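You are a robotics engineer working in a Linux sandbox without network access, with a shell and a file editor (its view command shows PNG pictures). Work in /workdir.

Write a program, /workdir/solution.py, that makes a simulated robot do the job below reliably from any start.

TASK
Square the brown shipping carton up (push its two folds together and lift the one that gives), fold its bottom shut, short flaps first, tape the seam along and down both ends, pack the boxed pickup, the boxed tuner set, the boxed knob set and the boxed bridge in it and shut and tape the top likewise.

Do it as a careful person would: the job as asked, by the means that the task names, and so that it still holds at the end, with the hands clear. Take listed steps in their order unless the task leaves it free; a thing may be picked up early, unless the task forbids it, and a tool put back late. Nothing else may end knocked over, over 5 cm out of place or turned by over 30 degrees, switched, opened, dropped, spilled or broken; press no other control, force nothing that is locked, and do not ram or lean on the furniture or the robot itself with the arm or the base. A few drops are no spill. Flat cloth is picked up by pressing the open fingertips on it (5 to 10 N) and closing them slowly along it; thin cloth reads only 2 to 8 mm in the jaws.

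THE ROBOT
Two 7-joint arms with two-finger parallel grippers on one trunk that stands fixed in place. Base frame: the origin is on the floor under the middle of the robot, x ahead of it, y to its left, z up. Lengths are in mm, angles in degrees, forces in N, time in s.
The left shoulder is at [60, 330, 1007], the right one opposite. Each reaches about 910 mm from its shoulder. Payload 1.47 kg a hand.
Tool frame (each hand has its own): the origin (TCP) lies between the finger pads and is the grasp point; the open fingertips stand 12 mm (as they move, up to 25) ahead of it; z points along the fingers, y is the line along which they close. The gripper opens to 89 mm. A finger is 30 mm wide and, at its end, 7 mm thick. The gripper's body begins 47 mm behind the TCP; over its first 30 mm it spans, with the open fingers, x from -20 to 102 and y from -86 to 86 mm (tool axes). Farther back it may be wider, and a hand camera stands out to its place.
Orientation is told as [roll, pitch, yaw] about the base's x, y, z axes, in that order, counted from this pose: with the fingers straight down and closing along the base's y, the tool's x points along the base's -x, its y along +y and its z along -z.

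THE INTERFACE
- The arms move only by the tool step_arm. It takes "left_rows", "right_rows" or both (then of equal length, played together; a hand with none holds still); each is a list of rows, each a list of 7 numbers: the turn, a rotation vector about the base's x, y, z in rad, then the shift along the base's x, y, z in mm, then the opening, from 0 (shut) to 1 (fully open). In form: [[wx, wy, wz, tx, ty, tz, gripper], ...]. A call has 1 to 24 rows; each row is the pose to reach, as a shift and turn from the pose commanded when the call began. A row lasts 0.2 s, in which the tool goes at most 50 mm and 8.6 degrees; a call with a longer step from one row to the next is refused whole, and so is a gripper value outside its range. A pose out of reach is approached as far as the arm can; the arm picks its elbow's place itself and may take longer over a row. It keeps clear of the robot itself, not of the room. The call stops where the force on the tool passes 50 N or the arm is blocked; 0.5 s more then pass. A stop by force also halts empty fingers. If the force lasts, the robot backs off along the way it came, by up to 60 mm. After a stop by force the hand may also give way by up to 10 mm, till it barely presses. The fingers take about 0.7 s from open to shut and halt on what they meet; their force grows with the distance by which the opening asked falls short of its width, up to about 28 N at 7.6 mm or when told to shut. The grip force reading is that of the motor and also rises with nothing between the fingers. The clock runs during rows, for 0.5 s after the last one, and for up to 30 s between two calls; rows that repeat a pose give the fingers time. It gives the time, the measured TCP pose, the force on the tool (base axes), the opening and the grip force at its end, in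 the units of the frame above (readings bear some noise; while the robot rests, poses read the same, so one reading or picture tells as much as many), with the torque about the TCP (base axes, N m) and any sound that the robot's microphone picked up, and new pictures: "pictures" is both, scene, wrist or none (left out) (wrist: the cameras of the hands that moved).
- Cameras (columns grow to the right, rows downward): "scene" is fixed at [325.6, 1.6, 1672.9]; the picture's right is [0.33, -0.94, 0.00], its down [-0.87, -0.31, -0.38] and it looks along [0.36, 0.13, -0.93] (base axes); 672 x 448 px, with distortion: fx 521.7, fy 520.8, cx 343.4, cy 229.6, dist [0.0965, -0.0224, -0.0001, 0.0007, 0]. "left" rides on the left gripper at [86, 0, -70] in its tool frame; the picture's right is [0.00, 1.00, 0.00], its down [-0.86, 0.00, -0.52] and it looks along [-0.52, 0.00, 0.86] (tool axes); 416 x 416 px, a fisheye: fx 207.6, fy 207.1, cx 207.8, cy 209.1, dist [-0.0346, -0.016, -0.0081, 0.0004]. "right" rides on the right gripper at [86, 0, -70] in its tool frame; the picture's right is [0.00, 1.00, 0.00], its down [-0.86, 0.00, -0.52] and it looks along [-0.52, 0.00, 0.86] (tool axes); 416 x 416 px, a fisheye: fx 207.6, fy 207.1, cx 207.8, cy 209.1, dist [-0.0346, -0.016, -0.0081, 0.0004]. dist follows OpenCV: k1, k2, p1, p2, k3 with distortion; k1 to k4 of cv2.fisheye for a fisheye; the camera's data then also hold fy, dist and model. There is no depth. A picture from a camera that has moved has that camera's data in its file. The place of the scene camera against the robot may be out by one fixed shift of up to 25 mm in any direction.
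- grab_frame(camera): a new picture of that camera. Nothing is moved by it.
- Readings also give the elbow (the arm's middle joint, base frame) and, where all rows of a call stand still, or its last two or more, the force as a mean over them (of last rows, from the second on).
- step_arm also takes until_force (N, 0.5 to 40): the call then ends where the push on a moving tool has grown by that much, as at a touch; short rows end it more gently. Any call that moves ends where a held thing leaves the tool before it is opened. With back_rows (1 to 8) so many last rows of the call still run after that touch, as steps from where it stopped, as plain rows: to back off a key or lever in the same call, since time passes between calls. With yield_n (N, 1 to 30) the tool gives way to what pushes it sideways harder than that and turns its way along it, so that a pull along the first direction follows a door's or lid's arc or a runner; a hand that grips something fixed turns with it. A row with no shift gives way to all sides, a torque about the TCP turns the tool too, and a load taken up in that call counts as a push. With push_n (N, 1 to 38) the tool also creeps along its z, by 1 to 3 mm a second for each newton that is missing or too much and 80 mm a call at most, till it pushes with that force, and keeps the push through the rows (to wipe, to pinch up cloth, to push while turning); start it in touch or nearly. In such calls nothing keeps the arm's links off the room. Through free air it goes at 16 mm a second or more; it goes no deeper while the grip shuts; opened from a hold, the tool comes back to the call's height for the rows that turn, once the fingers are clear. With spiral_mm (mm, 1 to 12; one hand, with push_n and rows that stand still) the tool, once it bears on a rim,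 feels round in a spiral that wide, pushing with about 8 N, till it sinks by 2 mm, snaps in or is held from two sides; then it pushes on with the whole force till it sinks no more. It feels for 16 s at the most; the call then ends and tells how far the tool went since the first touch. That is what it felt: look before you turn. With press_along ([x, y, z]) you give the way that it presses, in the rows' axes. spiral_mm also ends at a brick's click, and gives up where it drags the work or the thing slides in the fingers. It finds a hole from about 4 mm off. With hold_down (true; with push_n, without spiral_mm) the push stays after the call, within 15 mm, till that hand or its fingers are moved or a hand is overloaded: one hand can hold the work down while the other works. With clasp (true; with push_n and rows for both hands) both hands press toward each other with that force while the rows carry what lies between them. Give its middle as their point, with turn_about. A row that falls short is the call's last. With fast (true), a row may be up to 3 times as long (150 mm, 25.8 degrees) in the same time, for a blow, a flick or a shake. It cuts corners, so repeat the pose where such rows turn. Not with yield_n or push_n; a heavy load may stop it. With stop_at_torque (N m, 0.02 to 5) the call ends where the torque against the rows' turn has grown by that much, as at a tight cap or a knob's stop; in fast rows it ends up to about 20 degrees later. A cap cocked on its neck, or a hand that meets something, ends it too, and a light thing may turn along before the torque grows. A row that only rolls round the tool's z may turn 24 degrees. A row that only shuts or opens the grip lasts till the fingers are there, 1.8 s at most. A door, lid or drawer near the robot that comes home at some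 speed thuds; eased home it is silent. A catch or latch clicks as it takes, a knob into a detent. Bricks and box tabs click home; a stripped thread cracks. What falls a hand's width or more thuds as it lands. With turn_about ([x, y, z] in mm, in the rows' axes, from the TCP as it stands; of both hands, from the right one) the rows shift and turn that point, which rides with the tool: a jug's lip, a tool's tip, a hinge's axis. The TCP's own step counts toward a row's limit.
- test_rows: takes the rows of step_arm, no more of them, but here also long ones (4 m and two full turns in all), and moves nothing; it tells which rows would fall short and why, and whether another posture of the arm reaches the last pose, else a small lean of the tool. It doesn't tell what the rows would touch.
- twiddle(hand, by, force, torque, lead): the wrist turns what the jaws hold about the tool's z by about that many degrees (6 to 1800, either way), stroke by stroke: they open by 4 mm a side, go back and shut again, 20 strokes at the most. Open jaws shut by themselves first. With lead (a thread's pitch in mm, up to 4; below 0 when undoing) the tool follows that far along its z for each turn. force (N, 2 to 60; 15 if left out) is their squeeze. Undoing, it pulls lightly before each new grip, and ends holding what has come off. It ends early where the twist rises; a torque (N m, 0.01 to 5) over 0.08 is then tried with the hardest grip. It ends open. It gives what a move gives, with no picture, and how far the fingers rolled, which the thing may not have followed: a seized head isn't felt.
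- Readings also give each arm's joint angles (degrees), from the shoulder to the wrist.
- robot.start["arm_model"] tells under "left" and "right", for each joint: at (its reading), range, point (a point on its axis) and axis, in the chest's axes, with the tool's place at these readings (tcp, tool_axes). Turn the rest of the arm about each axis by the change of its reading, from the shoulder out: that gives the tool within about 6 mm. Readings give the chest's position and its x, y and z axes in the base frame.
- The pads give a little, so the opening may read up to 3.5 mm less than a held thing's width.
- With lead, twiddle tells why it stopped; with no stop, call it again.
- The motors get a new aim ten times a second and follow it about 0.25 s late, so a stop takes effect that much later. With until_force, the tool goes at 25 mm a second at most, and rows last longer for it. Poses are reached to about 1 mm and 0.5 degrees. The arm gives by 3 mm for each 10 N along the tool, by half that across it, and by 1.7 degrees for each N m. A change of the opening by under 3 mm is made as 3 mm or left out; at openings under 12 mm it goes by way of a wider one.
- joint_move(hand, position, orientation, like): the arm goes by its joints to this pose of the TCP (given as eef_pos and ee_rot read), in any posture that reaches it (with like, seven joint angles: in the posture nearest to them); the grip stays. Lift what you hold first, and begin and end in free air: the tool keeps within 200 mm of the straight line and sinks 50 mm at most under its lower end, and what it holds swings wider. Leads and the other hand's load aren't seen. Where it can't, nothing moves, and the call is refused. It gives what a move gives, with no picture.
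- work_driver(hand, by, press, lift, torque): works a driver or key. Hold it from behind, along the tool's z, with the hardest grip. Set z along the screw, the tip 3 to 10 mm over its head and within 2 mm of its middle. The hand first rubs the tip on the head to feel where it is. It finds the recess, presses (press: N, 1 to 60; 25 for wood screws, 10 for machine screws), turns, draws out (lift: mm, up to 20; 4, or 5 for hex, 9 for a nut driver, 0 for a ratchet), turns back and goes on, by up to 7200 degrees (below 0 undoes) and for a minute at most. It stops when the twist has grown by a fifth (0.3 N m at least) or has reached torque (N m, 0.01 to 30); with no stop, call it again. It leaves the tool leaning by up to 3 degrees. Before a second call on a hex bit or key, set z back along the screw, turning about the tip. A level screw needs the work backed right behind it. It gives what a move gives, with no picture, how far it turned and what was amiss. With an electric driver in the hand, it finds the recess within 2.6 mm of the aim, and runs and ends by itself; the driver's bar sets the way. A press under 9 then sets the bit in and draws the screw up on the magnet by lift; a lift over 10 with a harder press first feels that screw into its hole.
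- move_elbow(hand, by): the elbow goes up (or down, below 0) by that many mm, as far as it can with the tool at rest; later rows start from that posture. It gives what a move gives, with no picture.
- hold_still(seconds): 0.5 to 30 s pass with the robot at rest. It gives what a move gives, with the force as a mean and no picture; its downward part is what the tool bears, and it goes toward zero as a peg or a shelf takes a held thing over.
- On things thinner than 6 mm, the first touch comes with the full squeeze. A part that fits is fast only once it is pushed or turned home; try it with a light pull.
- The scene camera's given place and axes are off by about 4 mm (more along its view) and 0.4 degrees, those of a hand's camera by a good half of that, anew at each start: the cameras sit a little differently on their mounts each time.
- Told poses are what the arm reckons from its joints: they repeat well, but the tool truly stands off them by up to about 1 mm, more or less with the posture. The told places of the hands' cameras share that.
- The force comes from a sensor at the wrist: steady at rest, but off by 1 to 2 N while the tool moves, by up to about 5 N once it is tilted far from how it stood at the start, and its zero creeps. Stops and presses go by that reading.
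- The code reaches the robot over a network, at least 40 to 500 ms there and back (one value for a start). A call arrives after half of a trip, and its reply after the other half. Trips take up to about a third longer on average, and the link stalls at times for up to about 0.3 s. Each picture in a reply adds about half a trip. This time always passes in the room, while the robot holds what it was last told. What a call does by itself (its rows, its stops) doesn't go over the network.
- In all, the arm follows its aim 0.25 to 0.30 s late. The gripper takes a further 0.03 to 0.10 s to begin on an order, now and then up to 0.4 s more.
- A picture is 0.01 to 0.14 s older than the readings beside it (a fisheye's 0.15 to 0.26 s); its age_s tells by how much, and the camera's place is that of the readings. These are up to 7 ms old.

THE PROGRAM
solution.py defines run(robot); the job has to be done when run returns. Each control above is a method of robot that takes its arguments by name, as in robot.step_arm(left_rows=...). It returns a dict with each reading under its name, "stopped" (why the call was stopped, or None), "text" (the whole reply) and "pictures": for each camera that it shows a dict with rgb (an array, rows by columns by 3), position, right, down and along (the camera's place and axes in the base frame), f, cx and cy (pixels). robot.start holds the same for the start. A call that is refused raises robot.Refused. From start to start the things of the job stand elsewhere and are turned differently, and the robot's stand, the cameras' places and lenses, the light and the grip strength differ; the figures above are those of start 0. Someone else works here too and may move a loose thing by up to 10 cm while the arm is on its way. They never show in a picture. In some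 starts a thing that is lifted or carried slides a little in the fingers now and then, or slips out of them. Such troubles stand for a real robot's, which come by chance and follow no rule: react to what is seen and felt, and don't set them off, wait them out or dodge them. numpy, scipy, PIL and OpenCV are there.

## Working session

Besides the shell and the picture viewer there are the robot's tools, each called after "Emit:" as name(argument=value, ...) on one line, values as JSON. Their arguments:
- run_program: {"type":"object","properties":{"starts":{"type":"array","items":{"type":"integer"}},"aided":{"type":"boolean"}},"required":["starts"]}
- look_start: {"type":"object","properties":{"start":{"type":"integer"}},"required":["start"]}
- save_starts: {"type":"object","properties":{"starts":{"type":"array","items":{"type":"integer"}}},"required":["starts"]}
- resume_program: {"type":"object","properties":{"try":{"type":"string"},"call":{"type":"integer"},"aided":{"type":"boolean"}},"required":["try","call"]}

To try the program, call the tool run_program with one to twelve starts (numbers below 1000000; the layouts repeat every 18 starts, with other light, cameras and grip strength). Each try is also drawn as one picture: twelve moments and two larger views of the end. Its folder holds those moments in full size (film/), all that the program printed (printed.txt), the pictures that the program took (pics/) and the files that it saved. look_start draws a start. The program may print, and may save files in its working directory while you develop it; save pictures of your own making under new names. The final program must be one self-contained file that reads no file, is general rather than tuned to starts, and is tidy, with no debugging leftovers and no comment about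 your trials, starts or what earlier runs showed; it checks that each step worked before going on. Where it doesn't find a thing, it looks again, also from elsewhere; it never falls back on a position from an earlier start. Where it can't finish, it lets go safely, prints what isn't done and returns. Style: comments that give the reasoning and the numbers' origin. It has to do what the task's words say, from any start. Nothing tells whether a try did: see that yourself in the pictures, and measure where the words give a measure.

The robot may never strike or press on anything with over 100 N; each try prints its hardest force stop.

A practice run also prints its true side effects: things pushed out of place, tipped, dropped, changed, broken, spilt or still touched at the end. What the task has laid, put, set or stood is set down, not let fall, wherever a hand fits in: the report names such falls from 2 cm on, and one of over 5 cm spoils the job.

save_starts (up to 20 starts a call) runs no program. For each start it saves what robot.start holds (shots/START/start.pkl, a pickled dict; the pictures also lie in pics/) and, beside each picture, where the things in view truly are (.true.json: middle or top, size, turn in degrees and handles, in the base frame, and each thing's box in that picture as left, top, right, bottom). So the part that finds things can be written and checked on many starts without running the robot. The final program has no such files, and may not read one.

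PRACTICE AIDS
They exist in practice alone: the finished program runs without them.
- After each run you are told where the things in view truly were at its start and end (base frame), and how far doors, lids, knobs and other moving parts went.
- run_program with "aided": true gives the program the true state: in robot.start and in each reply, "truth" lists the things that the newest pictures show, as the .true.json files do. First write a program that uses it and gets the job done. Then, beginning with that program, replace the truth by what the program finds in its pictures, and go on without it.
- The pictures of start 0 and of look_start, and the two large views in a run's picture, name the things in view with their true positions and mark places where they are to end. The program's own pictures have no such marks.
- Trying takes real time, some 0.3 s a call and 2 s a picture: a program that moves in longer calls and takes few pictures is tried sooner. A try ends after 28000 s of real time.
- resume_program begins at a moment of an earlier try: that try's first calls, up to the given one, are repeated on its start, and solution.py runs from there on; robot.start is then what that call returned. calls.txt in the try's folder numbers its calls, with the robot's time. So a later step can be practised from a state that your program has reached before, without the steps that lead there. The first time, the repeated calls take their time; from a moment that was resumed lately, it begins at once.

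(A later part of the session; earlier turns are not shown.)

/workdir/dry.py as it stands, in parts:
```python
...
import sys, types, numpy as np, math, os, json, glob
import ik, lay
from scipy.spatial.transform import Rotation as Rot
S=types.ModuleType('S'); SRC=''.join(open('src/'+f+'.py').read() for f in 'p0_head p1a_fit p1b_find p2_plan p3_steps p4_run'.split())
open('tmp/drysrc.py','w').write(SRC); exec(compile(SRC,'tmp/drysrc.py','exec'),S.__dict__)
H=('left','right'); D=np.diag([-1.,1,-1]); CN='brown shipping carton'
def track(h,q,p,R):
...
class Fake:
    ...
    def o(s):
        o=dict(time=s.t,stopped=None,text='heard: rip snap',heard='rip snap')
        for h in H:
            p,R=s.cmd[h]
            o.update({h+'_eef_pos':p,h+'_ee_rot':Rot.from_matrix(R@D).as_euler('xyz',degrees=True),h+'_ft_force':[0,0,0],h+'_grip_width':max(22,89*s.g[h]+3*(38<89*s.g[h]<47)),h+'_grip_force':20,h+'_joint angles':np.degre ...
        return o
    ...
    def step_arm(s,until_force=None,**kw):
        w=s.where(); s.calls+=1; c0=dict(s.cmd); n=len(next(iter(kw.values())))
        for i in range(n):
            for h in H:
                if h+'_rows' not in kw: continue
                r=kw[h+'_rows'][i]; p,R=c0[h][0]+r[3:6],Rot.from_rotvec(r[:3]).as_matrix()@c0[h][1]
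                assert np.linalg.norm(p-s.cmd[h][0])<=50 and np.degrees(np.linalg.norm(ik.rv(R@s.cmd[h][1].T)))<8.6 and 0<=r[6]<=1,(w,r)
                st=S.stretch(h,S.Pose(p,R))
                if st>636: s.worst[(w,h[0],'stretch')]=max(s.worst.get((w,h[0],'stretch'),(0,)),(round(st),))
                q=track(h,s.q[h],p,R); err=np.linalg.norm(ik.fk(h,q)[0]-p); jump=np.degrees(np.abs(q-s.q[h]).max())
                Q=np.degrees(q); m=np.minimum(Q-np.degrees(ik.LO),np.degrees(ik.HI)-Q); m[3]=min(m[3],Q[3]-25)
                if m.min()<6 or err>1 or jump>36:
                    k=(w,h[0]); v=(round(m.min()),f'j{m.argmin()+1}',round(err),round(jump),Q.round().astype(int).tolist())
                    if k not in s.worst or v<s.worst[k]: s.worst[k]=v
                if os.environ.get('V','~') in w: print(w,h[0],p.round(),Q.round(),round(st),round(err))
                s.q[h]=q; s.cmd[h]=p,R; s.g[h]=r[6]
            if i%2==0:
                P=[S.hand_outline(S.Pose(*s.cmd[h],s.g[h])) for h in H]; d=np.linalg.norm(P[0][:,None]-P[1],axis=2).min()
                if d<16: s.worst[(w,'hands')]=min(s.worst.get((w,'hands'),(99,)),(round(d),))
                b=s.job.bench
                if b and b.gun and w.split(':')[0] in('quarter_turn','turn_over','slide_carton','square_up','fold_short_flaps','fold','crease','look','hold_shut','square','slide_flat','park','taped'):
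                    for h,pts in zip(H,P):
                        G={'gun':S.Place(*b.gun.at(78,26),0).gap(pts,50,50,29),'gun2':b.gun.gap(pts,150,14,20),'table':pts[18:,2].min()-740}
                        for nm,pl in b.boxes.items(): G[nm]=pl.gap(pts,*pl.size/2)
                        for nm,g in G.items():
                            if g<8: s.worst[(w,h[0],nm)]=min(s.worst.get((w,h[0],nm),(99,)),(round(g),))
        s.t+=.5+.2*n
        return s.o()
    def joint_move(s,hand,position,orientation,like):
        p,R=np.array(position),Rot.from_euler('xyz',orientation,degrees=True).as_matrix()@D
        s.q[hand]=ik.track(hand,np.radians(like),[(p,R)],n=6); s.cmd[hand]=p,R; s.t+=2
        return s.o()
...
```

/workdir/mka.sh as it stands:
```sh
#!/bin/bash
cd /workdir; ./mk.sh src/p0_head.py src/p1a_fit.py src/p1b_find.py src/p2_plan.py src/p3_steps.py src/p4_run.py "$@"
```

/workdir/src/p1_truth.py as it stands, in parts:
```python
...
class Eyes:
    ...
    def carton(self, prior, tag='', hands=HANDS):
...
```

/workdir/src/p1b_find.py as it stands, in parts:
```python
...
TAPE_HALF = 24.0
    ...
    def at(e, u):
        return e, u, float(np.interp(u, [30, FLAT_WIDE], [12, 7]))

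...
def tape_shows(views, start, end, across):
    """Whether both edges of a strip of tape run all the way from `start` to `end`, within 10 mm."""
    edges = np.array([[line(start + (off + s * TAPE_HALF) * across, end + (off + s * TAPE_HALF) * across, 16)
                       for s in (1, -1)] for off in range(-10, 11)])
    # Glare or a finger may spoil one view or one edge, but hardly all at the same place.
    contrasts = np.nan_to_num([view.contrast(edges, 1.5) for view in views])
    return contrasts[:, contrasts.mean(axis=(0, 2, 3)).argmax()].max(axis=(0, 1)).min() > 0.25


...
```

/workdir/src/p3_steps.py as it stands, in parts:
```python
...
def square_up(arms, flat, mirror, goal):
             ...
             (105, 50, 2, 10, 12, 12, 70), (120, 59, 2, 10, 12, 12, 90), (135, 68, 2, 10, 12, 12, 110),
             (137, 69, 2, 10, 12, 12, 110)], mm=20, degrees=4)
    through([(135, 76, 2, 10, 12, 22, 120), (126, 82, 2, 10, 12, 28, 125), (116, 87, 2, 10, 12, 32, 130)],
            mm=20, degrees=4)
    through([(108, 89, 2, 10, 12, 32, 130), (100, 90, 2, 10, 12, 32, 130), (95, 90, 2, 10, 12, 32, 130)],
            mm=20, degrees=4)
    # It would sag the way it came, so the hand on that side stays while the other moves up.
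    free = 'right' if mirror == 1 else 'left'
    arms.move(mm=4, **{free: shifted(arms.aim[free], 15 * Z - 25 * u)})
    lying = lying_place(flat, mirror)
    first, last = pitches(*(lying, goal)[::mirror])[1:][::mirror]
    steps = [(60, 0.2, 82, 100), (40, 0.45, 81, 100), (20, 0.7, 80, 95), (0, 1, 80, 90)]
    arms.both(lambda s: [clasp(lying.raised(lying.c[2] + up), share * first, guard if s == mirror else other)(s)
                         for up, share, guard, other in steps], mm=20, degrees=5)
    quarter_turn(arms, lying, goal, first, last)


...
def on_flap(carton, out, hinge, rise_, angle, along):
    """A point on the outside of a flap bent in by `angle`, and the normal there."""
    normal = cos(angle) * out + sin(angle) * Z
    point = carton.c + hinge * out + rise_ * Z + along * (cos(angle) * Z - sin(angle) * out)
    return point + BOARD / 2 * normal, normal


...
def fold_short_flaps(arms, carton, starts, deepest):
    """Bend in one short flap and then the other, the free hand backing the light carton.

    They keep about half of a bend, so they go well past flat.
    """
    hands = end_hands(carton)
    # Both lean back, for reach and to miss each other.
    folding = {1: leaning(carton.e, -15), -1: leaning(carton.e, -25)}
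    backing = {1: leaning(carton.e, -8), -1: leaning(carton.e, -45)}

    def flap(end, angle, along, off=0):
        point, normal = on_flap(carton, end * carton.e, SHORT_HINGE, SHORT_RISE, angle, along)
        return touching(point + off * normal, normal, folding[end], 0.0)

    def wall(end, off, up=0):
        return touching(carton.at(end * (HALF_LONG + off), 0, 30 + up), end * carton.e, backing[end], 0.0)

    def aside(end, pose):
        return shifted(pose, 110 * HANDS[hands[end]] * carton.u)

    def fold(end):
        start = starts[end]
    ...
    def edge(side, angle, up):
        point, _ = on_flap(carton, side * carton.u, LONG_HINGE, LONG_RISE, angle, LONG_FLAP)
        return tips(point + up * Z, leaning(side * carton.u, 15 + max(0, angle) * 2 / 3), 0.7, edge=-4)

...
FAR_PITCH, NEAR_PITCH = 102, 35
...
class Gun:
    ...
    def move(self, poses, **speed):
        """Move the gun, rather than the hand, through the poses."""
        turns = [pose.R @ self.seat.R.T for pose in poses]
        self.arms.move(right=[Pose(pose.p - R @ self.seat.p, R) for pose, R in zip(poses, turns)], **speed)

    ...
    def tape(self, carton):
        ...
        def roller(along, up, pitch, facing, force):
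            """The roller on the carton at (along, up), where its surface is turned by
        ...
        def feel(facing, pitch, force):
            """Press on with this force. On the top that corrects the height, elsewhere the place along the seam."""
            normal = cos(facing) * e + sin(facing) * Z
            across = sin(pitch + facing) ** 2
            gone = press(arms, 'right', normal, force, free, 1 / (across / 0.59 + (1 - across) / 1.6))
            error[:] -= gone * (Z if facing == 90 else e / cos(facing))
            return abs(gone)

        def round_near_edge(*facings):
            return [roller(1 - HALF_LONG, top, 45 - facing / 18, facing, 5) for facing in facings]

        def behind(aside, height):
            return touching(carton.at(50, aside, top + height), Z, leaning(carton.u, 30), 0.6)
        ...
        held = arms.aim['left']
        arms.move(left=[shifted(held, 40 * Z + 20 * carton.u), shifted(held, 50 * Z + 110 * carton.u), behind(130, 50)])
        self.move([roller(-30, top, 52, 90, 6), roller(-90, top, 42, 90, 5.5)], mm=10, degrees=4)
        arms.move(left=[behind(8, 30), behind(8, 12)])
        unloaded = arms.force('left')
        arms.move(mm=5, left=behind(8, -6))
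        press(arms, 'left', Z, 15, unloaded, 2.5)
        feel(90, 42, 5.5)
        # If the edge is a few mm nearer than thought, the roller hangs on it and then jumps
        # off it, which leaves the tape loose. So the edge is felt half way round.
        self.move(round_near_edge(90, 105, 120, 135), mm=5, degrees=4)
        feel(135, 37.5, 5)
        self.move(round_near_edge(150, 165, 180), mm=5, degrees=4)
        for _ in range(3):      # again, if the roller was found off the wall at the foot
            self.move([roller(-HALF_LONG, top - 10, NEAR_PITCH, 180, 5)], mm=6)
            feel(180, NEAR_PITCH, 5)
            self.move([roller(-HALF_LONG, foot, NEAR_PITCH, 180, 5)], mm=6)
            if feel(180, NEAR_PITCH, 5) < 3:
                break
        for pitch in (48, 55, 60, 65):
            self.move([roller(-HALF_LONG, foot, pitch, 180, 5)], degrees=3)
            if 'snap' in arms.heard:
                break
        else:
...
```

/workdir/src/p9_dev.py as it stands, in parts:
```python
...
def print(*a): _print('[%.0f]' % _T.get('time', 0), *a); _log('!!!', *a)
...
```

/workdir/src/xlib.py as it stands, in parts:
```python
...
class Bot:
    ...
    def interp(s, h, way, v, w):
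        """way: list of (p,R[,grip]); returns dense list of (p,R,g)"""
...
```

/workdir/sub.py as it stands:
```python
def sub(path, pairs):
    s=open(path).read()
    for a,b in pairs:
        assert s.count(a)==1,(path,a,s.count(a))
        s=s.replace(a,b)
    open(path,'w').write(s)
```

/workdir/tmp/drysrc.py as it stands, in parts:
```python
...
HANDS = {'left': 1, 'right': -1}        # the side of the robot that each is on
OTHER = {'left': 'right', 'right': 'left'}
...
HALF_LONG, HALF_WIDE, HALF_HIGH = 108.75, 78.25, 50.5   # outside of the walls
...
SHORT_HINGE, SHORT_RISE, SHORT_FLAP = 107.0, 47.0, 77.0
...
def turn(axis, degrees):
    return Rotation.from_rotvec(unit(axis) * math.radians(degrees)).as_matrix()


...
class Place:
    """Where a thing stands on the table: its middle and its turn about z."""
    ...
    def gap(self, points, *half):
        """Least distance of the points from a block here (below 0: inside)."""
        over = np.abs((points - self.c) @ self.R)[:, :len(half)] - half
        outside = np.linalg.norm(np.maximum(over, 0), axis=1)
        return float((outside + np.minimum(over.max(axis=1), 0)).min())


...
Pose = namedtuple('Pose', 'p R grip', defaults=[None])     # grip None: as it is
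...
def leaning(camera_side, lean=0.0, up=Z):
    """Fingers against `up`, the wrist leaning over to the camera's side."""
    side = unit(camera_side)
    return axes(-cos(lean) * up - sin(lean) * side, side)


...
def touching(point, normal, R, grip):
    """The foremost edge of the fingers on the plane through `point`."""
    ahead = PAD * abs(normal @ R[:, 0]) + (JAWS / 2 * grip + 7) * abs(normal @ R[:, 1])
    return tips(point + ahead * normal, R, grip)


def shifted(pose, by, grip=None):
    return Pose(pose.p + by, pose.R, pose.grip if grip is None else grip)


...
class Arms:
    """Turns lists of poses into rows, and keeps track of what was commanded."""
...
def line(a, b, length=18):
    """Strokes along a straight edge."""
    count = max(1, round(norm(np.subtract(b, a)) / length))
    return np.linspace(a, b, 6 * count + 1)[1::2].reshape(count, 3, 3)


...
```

```bash
cd /workdir && python3 - <<'EOF'
from sub import sub
sub('dry.py',[
("import ik, lay\n","import ik, lay, arms_gap\n"),
("                b=s.job.bench\n","""                g=arms_gap.gap(s.q['left'],s.q['right'])
                if g[0]<GAP: s.worst[(w,'arms')]=min(s.worst.get((w,'arms'),(99,)),g)
                b=s.job and s.job.bench
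"""),
("H=('left','right');","GAP=15; H=('left','right');"),
])
sub('src/p3_steps.py',[
("""    arms.move(mm=4, **{free: shifted(arms.aim[free], 15 * Z - 25 * u)})
""","""    arms.move(mm=4, **{free: shifted(arms.aim[free], 15 * Z - 25 * u)})
    # The other's fingers rest in the notch of the corner. They step out faster than the wall follows.
    notch = arms.aim[OTHER[free]]
    arms.move(**{OTHER[free]: [shifted(notch, out * u + up * Z) for out, up in ((10, 2), (10, 2), (10, -14), (4, -14))]})
"""),
("""    # Both lean back, for reach and to miss each other.
    folding = {1: leaning(carton.e, -15), -1: leaning(carton.e, -25)}
    backing = {1: leaning(carton.e, -8), -1: leaning(carton.e, -45)}

    def flap(end, angle, along, off=0):
        point, normal = on_flap(carton, end * carton.e, SHORT_HINGE, SHORT_RISE, angle, along)
        return touching(point + off * normal, normal, folding[end], 0.0)
""","""    # Both lean back, for reach and to miss each other; the near one as far as its flap lets it.
    backing = {1: leaning(carton.e, -8), -1: leaning(carton.e, -45)}

    def flap(end, angle, along, off=0):
        point, normal = on_flap(carton, end * carton.e, SHORT_HINGE, SHORT_RISE, angle, along)
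        lean = -15 if end > 0 else np.interp(angle, [LA, 125], [LB, -25])
        R = leaning(carton.e, lean) if end > 0 else turn(carton.e, -LO * HANDS[hands[end]]) @ leaning(carton.e, lean)
        return touching(point + off * normal, normal, R, 0.0)
"""),
("""        self.move(round_near_edge(90, 105, 120, 135), mm=5, degrees=4)
        feel(135, 37.5, 5)
        self.move(round_near_edge(150, 165, 180), mm=5, degrees=4)
        for _ in range(3):      # again, if the roller was found off the wall at the foot
            self.move([roller(-HALF_LONG, top - 10, NEAR_PITCH, 180, 5)], mm=6)
""","""        self.move([roller(1 - HALF_LONG, top, 45 - facing / 18, facing, force)
                   for facing, force in ((90, 5), (105, 4), (120, 3), (135, 2), (150, 1), (165, 0))]
                  + [roller(-HALF_LONG - 3, top - 5, NEAR_PITCH, 180, 0)], mm=5, degrees=4)
        for _ in range(3):      # again, if the roller was found off the wall at the foot
            self.move([roller(-HALF_LONG, top - 7, NEAR_PITCH, 180, 5)], mm=6)
"""),
("""        # If the edge is a few mm nearer than thought, the roller hangs on it and then jumps
        # off it, which leaves the tape loose. So the edge is felt half way round.
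""","""        # Pushed up, the roller gives way towards the top, so under load it would hang on
        # the near edge. It goes round ever more lightly, and presses on again just below.
"""),
("""        def round_near_edge(*facings):
            return [roller(1 - HALF_LONG, top, 45 - facing / 18, facing, 5) for facing in facings]

""",""),
])
sub('src/p1b_find.py',[
("""    edges = np.array([[line(start + (off + s * TAPE_HALF) * across, end + (off + s * TAPE_HALF) * across, 16)
                       for s in (1, -1)] for off in range(-10, 11)])
""","""    edges = np.array([[line(start, end, 16) + (off + s * TAPE_HALF) * across for s in (1, -1)] for off in range(-10, 11)])
"""),])
EOF
cat > tmp/t22.py <<'EOF'
import dry, sys, numpy as np
from dry import S
dry.GAP=200
for LA,LB,LO in ((60,-25,0),(60,-45,0),(80,-50,0),(80,-50,7),(80,-60,7)):
    S.LA,S.LB,S.LO=LA,LB,LO; o=[]
    for site in ((550,60,866,-7),(560,40,866,-12),(530,-80,866,0),(550,-50,866,-6),(550,60,793,-7),(450,100,866,-6),(410,110,793,0),(480,-20,793,-12),(430,10,793,-6)):
        r=dry.Fake(); r.job=None; arms=S.Arms(r); c=S.Place(*site)
        for h,s in S.HANDS.items(): arms.joint_move(h,S.Pose(c.at(0,100*s,215),S.leaning(s*c.u,25),1.))
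        S.fold_short_flaps(arms,c,{1:0,-1:0},{1:125,-1:125})
        o.append(str(min(v for k,v in r.worst.items() if k[1]=='arms')[0])+''.join(sorted({' '+k[1]+v[1]+':%d'%v[0] for k,v in r.worst.items() if k[1] in 'lr' and len(v)>1})))
    print(LA,LB,LO,' | '.join(o))
EOF
./py tmp/t22.py
```

```text
60 -25 0 -5 | -21 | 9 | 17 | 0 | 6 | 15 | 27 lj4:5 | 18
60 -45 0 5 | -14 | 32 | 43 | 14 | 24 | 49 | 62 lj4:5 | 52
80 -50 0 5 | -14 | 33 | 50 | 14 | 24 | 57 | 72 lj4:5 | 59
80 -50 7 34 | 14 | 51 | 61 | 43 | 49 | 63 | 76 lj4:4 lj4:5 | 66
80 -60 7 34 | 14 | 60 | 70 | 43 | 54 | 69 | 76 lj4:0 lj4:5 | 71
```

```bash
cd /workdir && ls && wc -l src/*.py
```

```text
__pycache__
arms_gap.py
cam.py
dry.py
dry2.sh
ev.py
ik.py
kin.py
last.sh
lay.py
mk.sh
mka.sh
montage.py
mv.sh
pics
plan.py
py
reach.py
runs
shots
solution.py
src
src_old
start0
sub.py
tab.py
tmp
views.py
    17 src/e1.py
    18 src/e2.py
    15 src/e3.py
    20 src/e4.py
    24 src/e5.py
    15 src/e6.py
    10 src/e7.py
    19 src/e8.py
    29 src/f1.py
    26 src/f2.py
    21 src/f3.py
    39 src/f4.py
    39 src/f5.py
    20 src/f6.py
    14 src/f7.py
    16 src/g1.py
    21 src/g2.py
    21 src/g3.py
    10 src/g4.py
    22 src/g5.py
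    17 src/g6.py
    15 src/g7.py
    34 src/g8.py
    20 src/h1.py
    31 src/i1.py
    19 src/i2.py
   402 src/p0_head.py
    99 src/p1_truth.py
   194 src/p1a_fit.py
   255 src/p1b_find.py
   197 src/p2_plan.py
   544 src/p3_steps.py
   374 src/p4_run.py
    89 src/p9_dev.py
    19 src/x1.py
   136 src/xlib.py
  2861 total
```

```bash
cd /workdir && cat src/p0_head.py
```

```text
"""Set up a shipping carton, tape its bottom, pack four boxes and tape its top.

Lengths are in mm, angles in degrees and forces in N, all in the base frame.
A carton's own axes are e (along the seam, away from the robot) and u (across
it, to the left). Sizes of the carton, the gun, the boxes and the hand were
measured on the things themselves; where they stand is always taken from
pictures.
"""
import itertools
import math
import re
from collections import namedtuple
from functools import partial

import cv2
import numpy as np
from scipy import ndimage
from scipy.spatial.transform import Rotation

X, Y, Z = np.eye(3)
HANDS = {'left': 1, 'right': -1}        # the side of the robot that each is on
OTHER = {'left': 'right', 'right': 'left'}
TABLE = 740.0

# The carton. Flaps hinge on the middle of the 3.5 mm board.
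BOARD = 3.5
HALF_LONG, HALF_WIDE, HALF_HIGH = 108.75, 78.25, 50.5   # outside of the walls
LONG_HINGE, LONG_RISE, LONG_FLAP = 76.5, 51.0, 75.0
SHORT_HINGE, SHORT_RISE, SHORT_FLAP = 107.0, 47.0, 77.0
LID = LONG_RISE + BOARD / 2             # middle of the walls to a shut end
ON_FLAPS = TABLE + LONG_RISE + LONG_FLAP    # height of that middle, bottom up
UPRIGHT = TABLE + LID                       # and standing on the taped bottom
FLOOR = TABLE + 7.5                         # two layers of flaps
FLAT_DEEP, FLAT_WIDE = 126.0, 180.0         # half sizes when it lies flat

# The boxes in the order of packing: size, and the end of the carton they go to.
# Two stacks of equal height (64 mm) leave the most room under the short flaps.
BOXES = {'pickup': ((90, 52, 36), -1), 'tuner set': ((100, 50, 34), 1),
         'knob set': ((75, 45, 30), 1), 'bridge': ((88, 48, 28), -1)}

# The gun, in the axes of the hand that holds it (x to its tip, y to the
# roller's side, z across it), from the grip just behind the roll.
GUN_HALF = 29.0
ROLLER, ROLLER_RADIUS = np.array([183.5, 33.5, 0.0]), 12.0
ROLL, ROLL_RADIUS = np.array([79.5, -26.5, 0.0]), 55.0
HUB = ROLL - 25.5 * Z                   # the middle of the roll's face that the camera sees
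HANDLE_END, HANDLE_HALF = -112.0, 12.0


class Trouble(Exception):
    """A step didn't work; the message says what was seen or felt."""


class Dropped(Trouble):
    """A held thing left the fingers."""

    def __init__(self, message, where):
        super().__init__(message)
        self.where = where


# ------------------------------------------------------------------ geometry

def sin(degrees):
    return math.sin(math.radians(degrees))


def cos(degrees):
    return math.cos(math.radians(degrees))


def wrap(degrees, period=360):
    return (degrees + period / 2) % period - period / 2


def bearing(v):
    return math.degrees(math.atan2(v[1], v[0]))


def norm(v):
    return float(np.linalg.norm(v))


def unit(v):
    return np.asarray(v, float) / norm(v)


def turn(axis, degrees):
    return Rotation.from_rotvec(unit(axis) * math.radians(degrees)).as_matrix()


def rotation_vector(R):
    return Rotation.from_matrix(R).as_rotvec()


def axes(z, x):
    """The orientation with this z axis and its x as near to `x` as can be."""
    z = unit(z)
    x = unit(x - z * (x @ z))
    return np.column_stack([x, np.cross(z, x), z])


class Place:
    """Where a thing stands on the table: its middle and its turn about z."""

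    def __init__(self, x, y, z, yaw):
        self.c, self.yaw = np.array([x, y, z], float), float(yaw)
        self.e = np.array([cos(yaw), sin(yaw), 0.0])
        self.u = np.cross(Z, self.e)
        self.R = np.column_stack([self.e, self.u, Z])

    def __repr__(self):
        return '(%.0f, %.0f) turned %.0f' % (*self.c[:2], self.yaw)

    def at(self, e=0.0, u=0.0, z=0.0):
        return self.c + self.R @ (e, u, z)

    def raised(self, z):
        return Place(*self.c[:2], z, self.yaw)

    def towards(self, other, share):
        return Place(*(self.c + share * (other.c - self.c)), self.yaw + share * (other.yaw - self.yaw))

    def off(self, other):
        """About how far its corners lie from those at the other place."""
        return norm((self.c - other.c)[:2]) + abs(wrap(self.yaw - other.yaw, 180))

    def corners(self, *half):
        return self.c + np.array(list(itertools.product(*((-h, h) for h in half)))) @ self.R.T

    def gap(self, points, *half):
        """Least distance of the points from a block here (below 0: inside)."""
        over = np.abs((points - self.c) @ self.R)[:, :len(half)] - half
        outside = np.linalg.norm(np.maximum(over, 0), axis=1)
        return float((outside + np.minimum(over.max(axis=1), 0)).min())


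class Box(Place):
    """One of the boxes as it rests: its size along e, u and z, and whether its printed top is up."""

    def __init__(self, name, size, printed, place):
        super().__init__(*place.c, place.yaw)
        self.name, self.size, self.printed = name, np.array(size, float), printed

    def at_place(self, place):
        return Box(self.name, self.size, self.printed, place)


# ------------------------------------------------------------------ the hand

Pose = namedtuple('Pose', 'p R grip', defaults=[None])     # grip None: as it is
JAWS = 89.0
PAD = 15.0      # half the width of a finger


def tip_length(grip):
    """The fingertips swing forward as the jaws close."""
    return float(np.interp(grip, [0, 0.35, 0.7, 1], [25, 24.5, 21.5, 12]))


def leaning(camera_side, lean=0.0, up=Z):
    """Fingers against `up`, the wrist leaning over to the camera's side."""
    side = unit(camera_side)
    return axes(-cos(lean) * up - sin(lean) * side, side)


def tips(point, R, grip, edge=0.0):
    """The fingers' ends at `point`; `edge` picks a place across their width."""
    return Pose(point - R @ (edge, 0, tip_length(grip)), R, grip)


def touching(point, normal, R, grip):
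    """The foremost edge of the fingers on the plane through `point`."""
    ahead = PAD * abs(normal @ R[:, 0]) + (JAWS / 2 * grip + 7) * abs(normal @ R[:, 1])
    return tips(point + ahead * normal, R, grip)


def shifted(pose, by, grip=None):
    return Pose(pose.p + by, pose.R, pose.grip if grip is None else grip)


def moved_with(pose, old, new):
    """A pose planned for a thing at `old`, for the same thing at `new`."""
    R = turn(Z, wrap(new.yaw - old.yaw, 180))
    return Pose(new.c + R @ (pose.p - old.c), R @ pose.R, pose.grip)


def hand_outline(pose):
    """Points on the outside of the hand and the wrist."""
    w = pose.grip * JAWS
    rings = [(15, w / 2 + 7, tip_length(pose.grip)), (15, w / 2 + 13, -15), (8, 52 + 0.42 * w, -50),
             (30, 54, -50), (34, 54, -105), (37, 54, -160), (42, 42, -205), (48, 48, -250)]
    points = [(i * x, j * y, z) for x, y, z in rings for i in (-1, 0, 1) for j in (-1, 0, 1)]
    camera = itertools.product((75, 110), (-13, 13), (-63, -97))
    plug = itertools.product((-58,), (-15, 15), (-80, -118))
    return pose.p + np.array([*points, *camera, *plug]) @ pose.R.T


def from_shoulder(hand, point):
    return point - (60, 330 * HANDS[hand], 1007)


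def stretch(hand, pose):
    """Distance from the shoulder to the wrist; the straight arm makes 649.

    The wrist lies 247 behind the TCP and 76 to the side, which the arm turns
    to the shoulder (both from the arm's model).
    """
    z = pose.R[:, 2]
    v = from_shoulder(hand, pose.p - 247 * z)
    return math.hypot(v @ z, norm(np.cross(v, z)) - 76)


def within_reach(hand, pose):
    """The pose, drawn towards the shoulder as far as the reach needs."""
    home = -unit(from_shoulder(hand, pose.p) * (1, 1, 0))
    while stretch(hand, pose) > 632:
        pose = shifted(pose, 5 * home)
    return pose


def posture(hand, pose):
    """The joint angles that give a pose with the elbow straight up.

    From the arm's model: upper arm and forearm are 297.7 and 351.2 long and
    cranked by 10.2 and 12.7 degrees. The side to which the wrist's offset points
    depends on the forearm's direction, so a few rounds are needed.
    """
    side, x, z = HANDS[hand], pose.R[:, 0], pose.R[:, 2]
    flange = from_shoulder(hand, pose.p - 247 * z)
    forearm = unit(flange) - 0.7 * Z
    for _ in range(4):
        offset = unit(forearm - z * (forearm @ z))
        wrist = flange - 76 * offset
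        reach, out = min(max(norm(wrist), 60), 648), unit(wrist * (1, 1, 0))
        at_shoulder, at_wrist = (math.degrees(math.acos((a * a + reach ** 2 - b * b) / (2 * a * reach)))
                                 for a, b in ((297.7, 351.2), (351.2, 297.7)))
        shoulder = bearing((wrist[2], wrist @ out)) - at_shoulder - 10.2
        elbow = at_shoulder + at_wrist + 22.9
        forearm = sin(shoulder + elbow) * out + cos(shoulder + elbow) * Z
    across = np.array([-out[1], out[0], 0])
    under = cos(shoulder + elbow) * out - sin(shoulder + elbow) * Z
    return [-side * bearing(out), shoulder, 0, elbow, -side * bearing((z @ under, z @ across)),
            math.degrees(math.acos(np.clip(forearm @ z, -1, 1))), side * bearing((x @ offset, pose.R[:, 1] @ offset))]


def strain(hand, pose):
    """Degrees by which a pose comes near the joints' limits or the wrist's singularity."""
    _, shoulder, _, elbow, roll, bend, spin = posture(hand, pose)
    return sum(max(0, over) for over in (-50 - shoulder, elbow - 168, abs(roll) - 155, 16 - bend, abs(spin) - 160,
                                         (stretch(hand, pose) - 610) / 2))


def twist(hand, pose):
    """The camera's side seen from the shoulder: the last joint's angle (limit 175)."""
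    return wrap(bearing(pose.R[:, 0]) - bearing(from_shoulder(hand, pose.p)))


class Arms:
    """Turns lists of poses into rows, and keeps track of what was commanded."""

    def __init__(self, robot):
        self.robot, self.now = robot, robot.start
        self.heard = ''
        self.holding = dict.fromkeys(HANDS)     # the name of what each hand holds,
        self.shut_to = dict.fromkeys(HANDS)     # and the width that it read
        self.clasping = False
        self.sent = {h: self.pose(h) for h in HANDS}
        self.aim = dict(self.sent)      # differs from `sent` only after a stop

    def pose(self, hand):
        turned = Rotation.from_euler('xyz', self.now[hand + '_ee_rot'], degrees=True).as_matrix()
        return Pose(np.array(self.now[hand + '_eef_pos'], float), turned @ np.diag([-1.0, 1.0, -1.0]),
                    min(1.0, self.width(hand) / JAWS))

    def force(self, hand):
        return np.array(self.now[hand + '_ft_force'], float)

    def width(self, hand):
        return self.now[hand + '_grip_width']

    def _call(self, control, **args):
        try:
            self.now = control(**args)
        except self.robot.Refused as refusal:
            raise Trouble('refused: %s' % refusal) from refusal

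    def _rows(self, ways, mm, degrees):
        """Even steps along the ways; both hands reach each of their poses together."""
        last = {h: self.sent[h] for h in ways}
        rows = []
        for i in range(max(map(len, ways.values()))):
            goal = {h: way[min(i, len(way) - 1)] for h, way in ways.items()}
            goal = {h: Pose(g.p, g.R, last[h].grip if g.grip is None else g.grip) for h, g in goal.items()}
            spin = {h: rotation_vector(goal[h].R @ last[h].R.T) for h in ways}
            count = max(1, *(math.ceil(max(norm(goal[h].p - last[h].p) / mm,
                                           math.degrees(norm(spin[h])) / degrees)) for h in ways))
            for share in np.arange(1, count + 1) / count:
                rows.append({h: Pose(last[h].p + share * (goal[h].p - last[h].p),
                                     Rotation.from_rotvec(share * spin[h]).as_matrix() @ last[h].R,
                                     goal[h].grip) for h in ways})
            last = goal
        return rows

    def _send(self, rows, until):
        args = {h + '_rows': [[*map(float, rotation_vector(row[h].R @ self.sent[h].R.T)),
                               *map(float, row[h].p - self.sent[h].p), float(row[h].grip)]
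                              for row in rows] for h in rows[0]}
        if until:
            args['until_force'] = until
        before = {h: self.pose(h) for h in HANDS}
        self._call(self.robot.step_arm, **args)
        self.heard += ' '.join(re.findall(r'heard:.*', self.now['text']))
        stopped = self.now['stopped']
        row = re.search(r'row (\d+)', stopped or '')
        done = min(int(row.group(1)), len(rows)) if row else len(rows)
        for h, pose in rows[done - 1].items():
            self.sent[h] = self.aim[h] = pose
        if stopped:
            # A stop sets the command of both hands to where they then were.
            for h in HANDS:
                there = self.pose(h) if h in rows[0] else before[h]
                self.sent[h] = Pose(there.p, there.R, self.sent[h].grip)
                if h in rows[0]:
                    self.aim[h] = self.sent[h]
        return stopped, done

    def move(self, mm=40, degrees=8, until=None, **ways):
        """Move the named hands through their poses, `mm` and `degrees` a row.

        With `until`, a push of that many N ends the move; tells if it did.
        """
        ways = {h: [way] if isinstance(way, Pose) else way for h, way in ways.items()}
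        self.heard = ''
        rows = self._rows(ways, mm, degrees) if ways else []
        while rows:
            stopped, done = self._send(rows[:24], until)
            self._check_held(stopped or '')
            if stopped:
                self._restore([h for h in HANDS if h not in ways])
                if until and 'as was asked' in stopped:
                    return True
                if 'left the tool' not in stopped:
                    raise Trouble(stopped)
                # That stop also comes when an empty hand just ends a push.
                rows = self._rows({h: [row[h] for row in rows[done - 1:]] for h in ways}, max(mm, 10), degrees)
            else:
                self._check_reached(ways)
                rows = rows[done:]
        return False

    def _restore(self, hands):
        """Give a hand that was bearing on something its push back after a stop."""
        for h in hands:
            if norm(self.aim[h].p - self.sent[h].p) > 1.5:
                self._send(self._rows({h: [self.aim[h]]}, 10, 4), None)

    def _check_held(self, stopped):
        for h, thing in self.holding.items():
            if thing and ('left the tool' in stopped and h + ' hand' in stopped or self.width(h) < self.shut_to[h] - 2.5):
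                self.holding[h] = None
                raise Dropped('the %s left the %s hand' % (thing, h), self.pose(h).p)

    def _check_reached(self, hands):
        for h in hands:
            pose = self.pose(h)
            # The arm gives by 0.6 mm for each N at the most.
            if norm(pose.p - self.sent[h].p) > 5 + 0.9 * norm(self.force(h)):
                self.sent[h] = self.aim[h] = Pose(pose.p, pose.R, self.sent[h].grip)
                raise Trouble('the %s hand fell short of its pose' % h)

    def both(self, way, **options):
        """Move both hands alike; `way` gives the poses for side 1 (left) or -1."""
        return self.move(**{h: way(side) for h, side in HANDS.items()}, **options)

    def grip(self, hand, grip):
        self.move(**{hand: shifted(self.aim[hand], 0, grip)})
        self.shut_to[hand] = self.width(hand)

    def swing(self, hand, goal):
        """The way to `goal` within reach, turning the wrist round the side that its joint allows."""
        start, way = self.aim[hand], []
        turned = twist(hand, goal) - twist(hand, start)
        count = math.ceil(max(abs(turned) / 31, norm(goal.p - start.p) / 155))
        for share in np.arange(1, count) / max(count, 1):
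            p = start.p + share * (goal.p - start.p)
            heading = twist(hand, start) + share * turned + bearing(from_shoulder(hand, p))
            z = start.R[:, 2] + share * (goal.R[:, 2] - start.R[:, 2])
            way.append(within_reach(hand, Pose(p, axes(z, turn(Z, heading) @ X), goal.grip)))
        return way + [goal]

    def elbow_up(self, hand):
        """Undo the drift of the posture, which rows alone let grow, at the pose held."""
        pose = self.aim[hand]
        if np.abs(np.subtract(self.now[hand + '_joint angles'], posture(hand, pose))).max() > 25:
            self.joint_move(hand, pose)

    def joint_move(self, hand, pose):
        angles = Rotation.from_matrix(pose.R @ np.diag([-1.0, 1.0, -1.0])).as_euler('xyz', degrees=True)
        self._call(self.robot.joint_move, hand=hand, position=pose.p.tolist(), orientation=angles.tolist(),
                   like=[float(a) for a in posture(hand, pose)])
        self.sent[hand] = self.aim[hand] = self.pose(hand)._replace(grip=self.sent[hand].grip)
```

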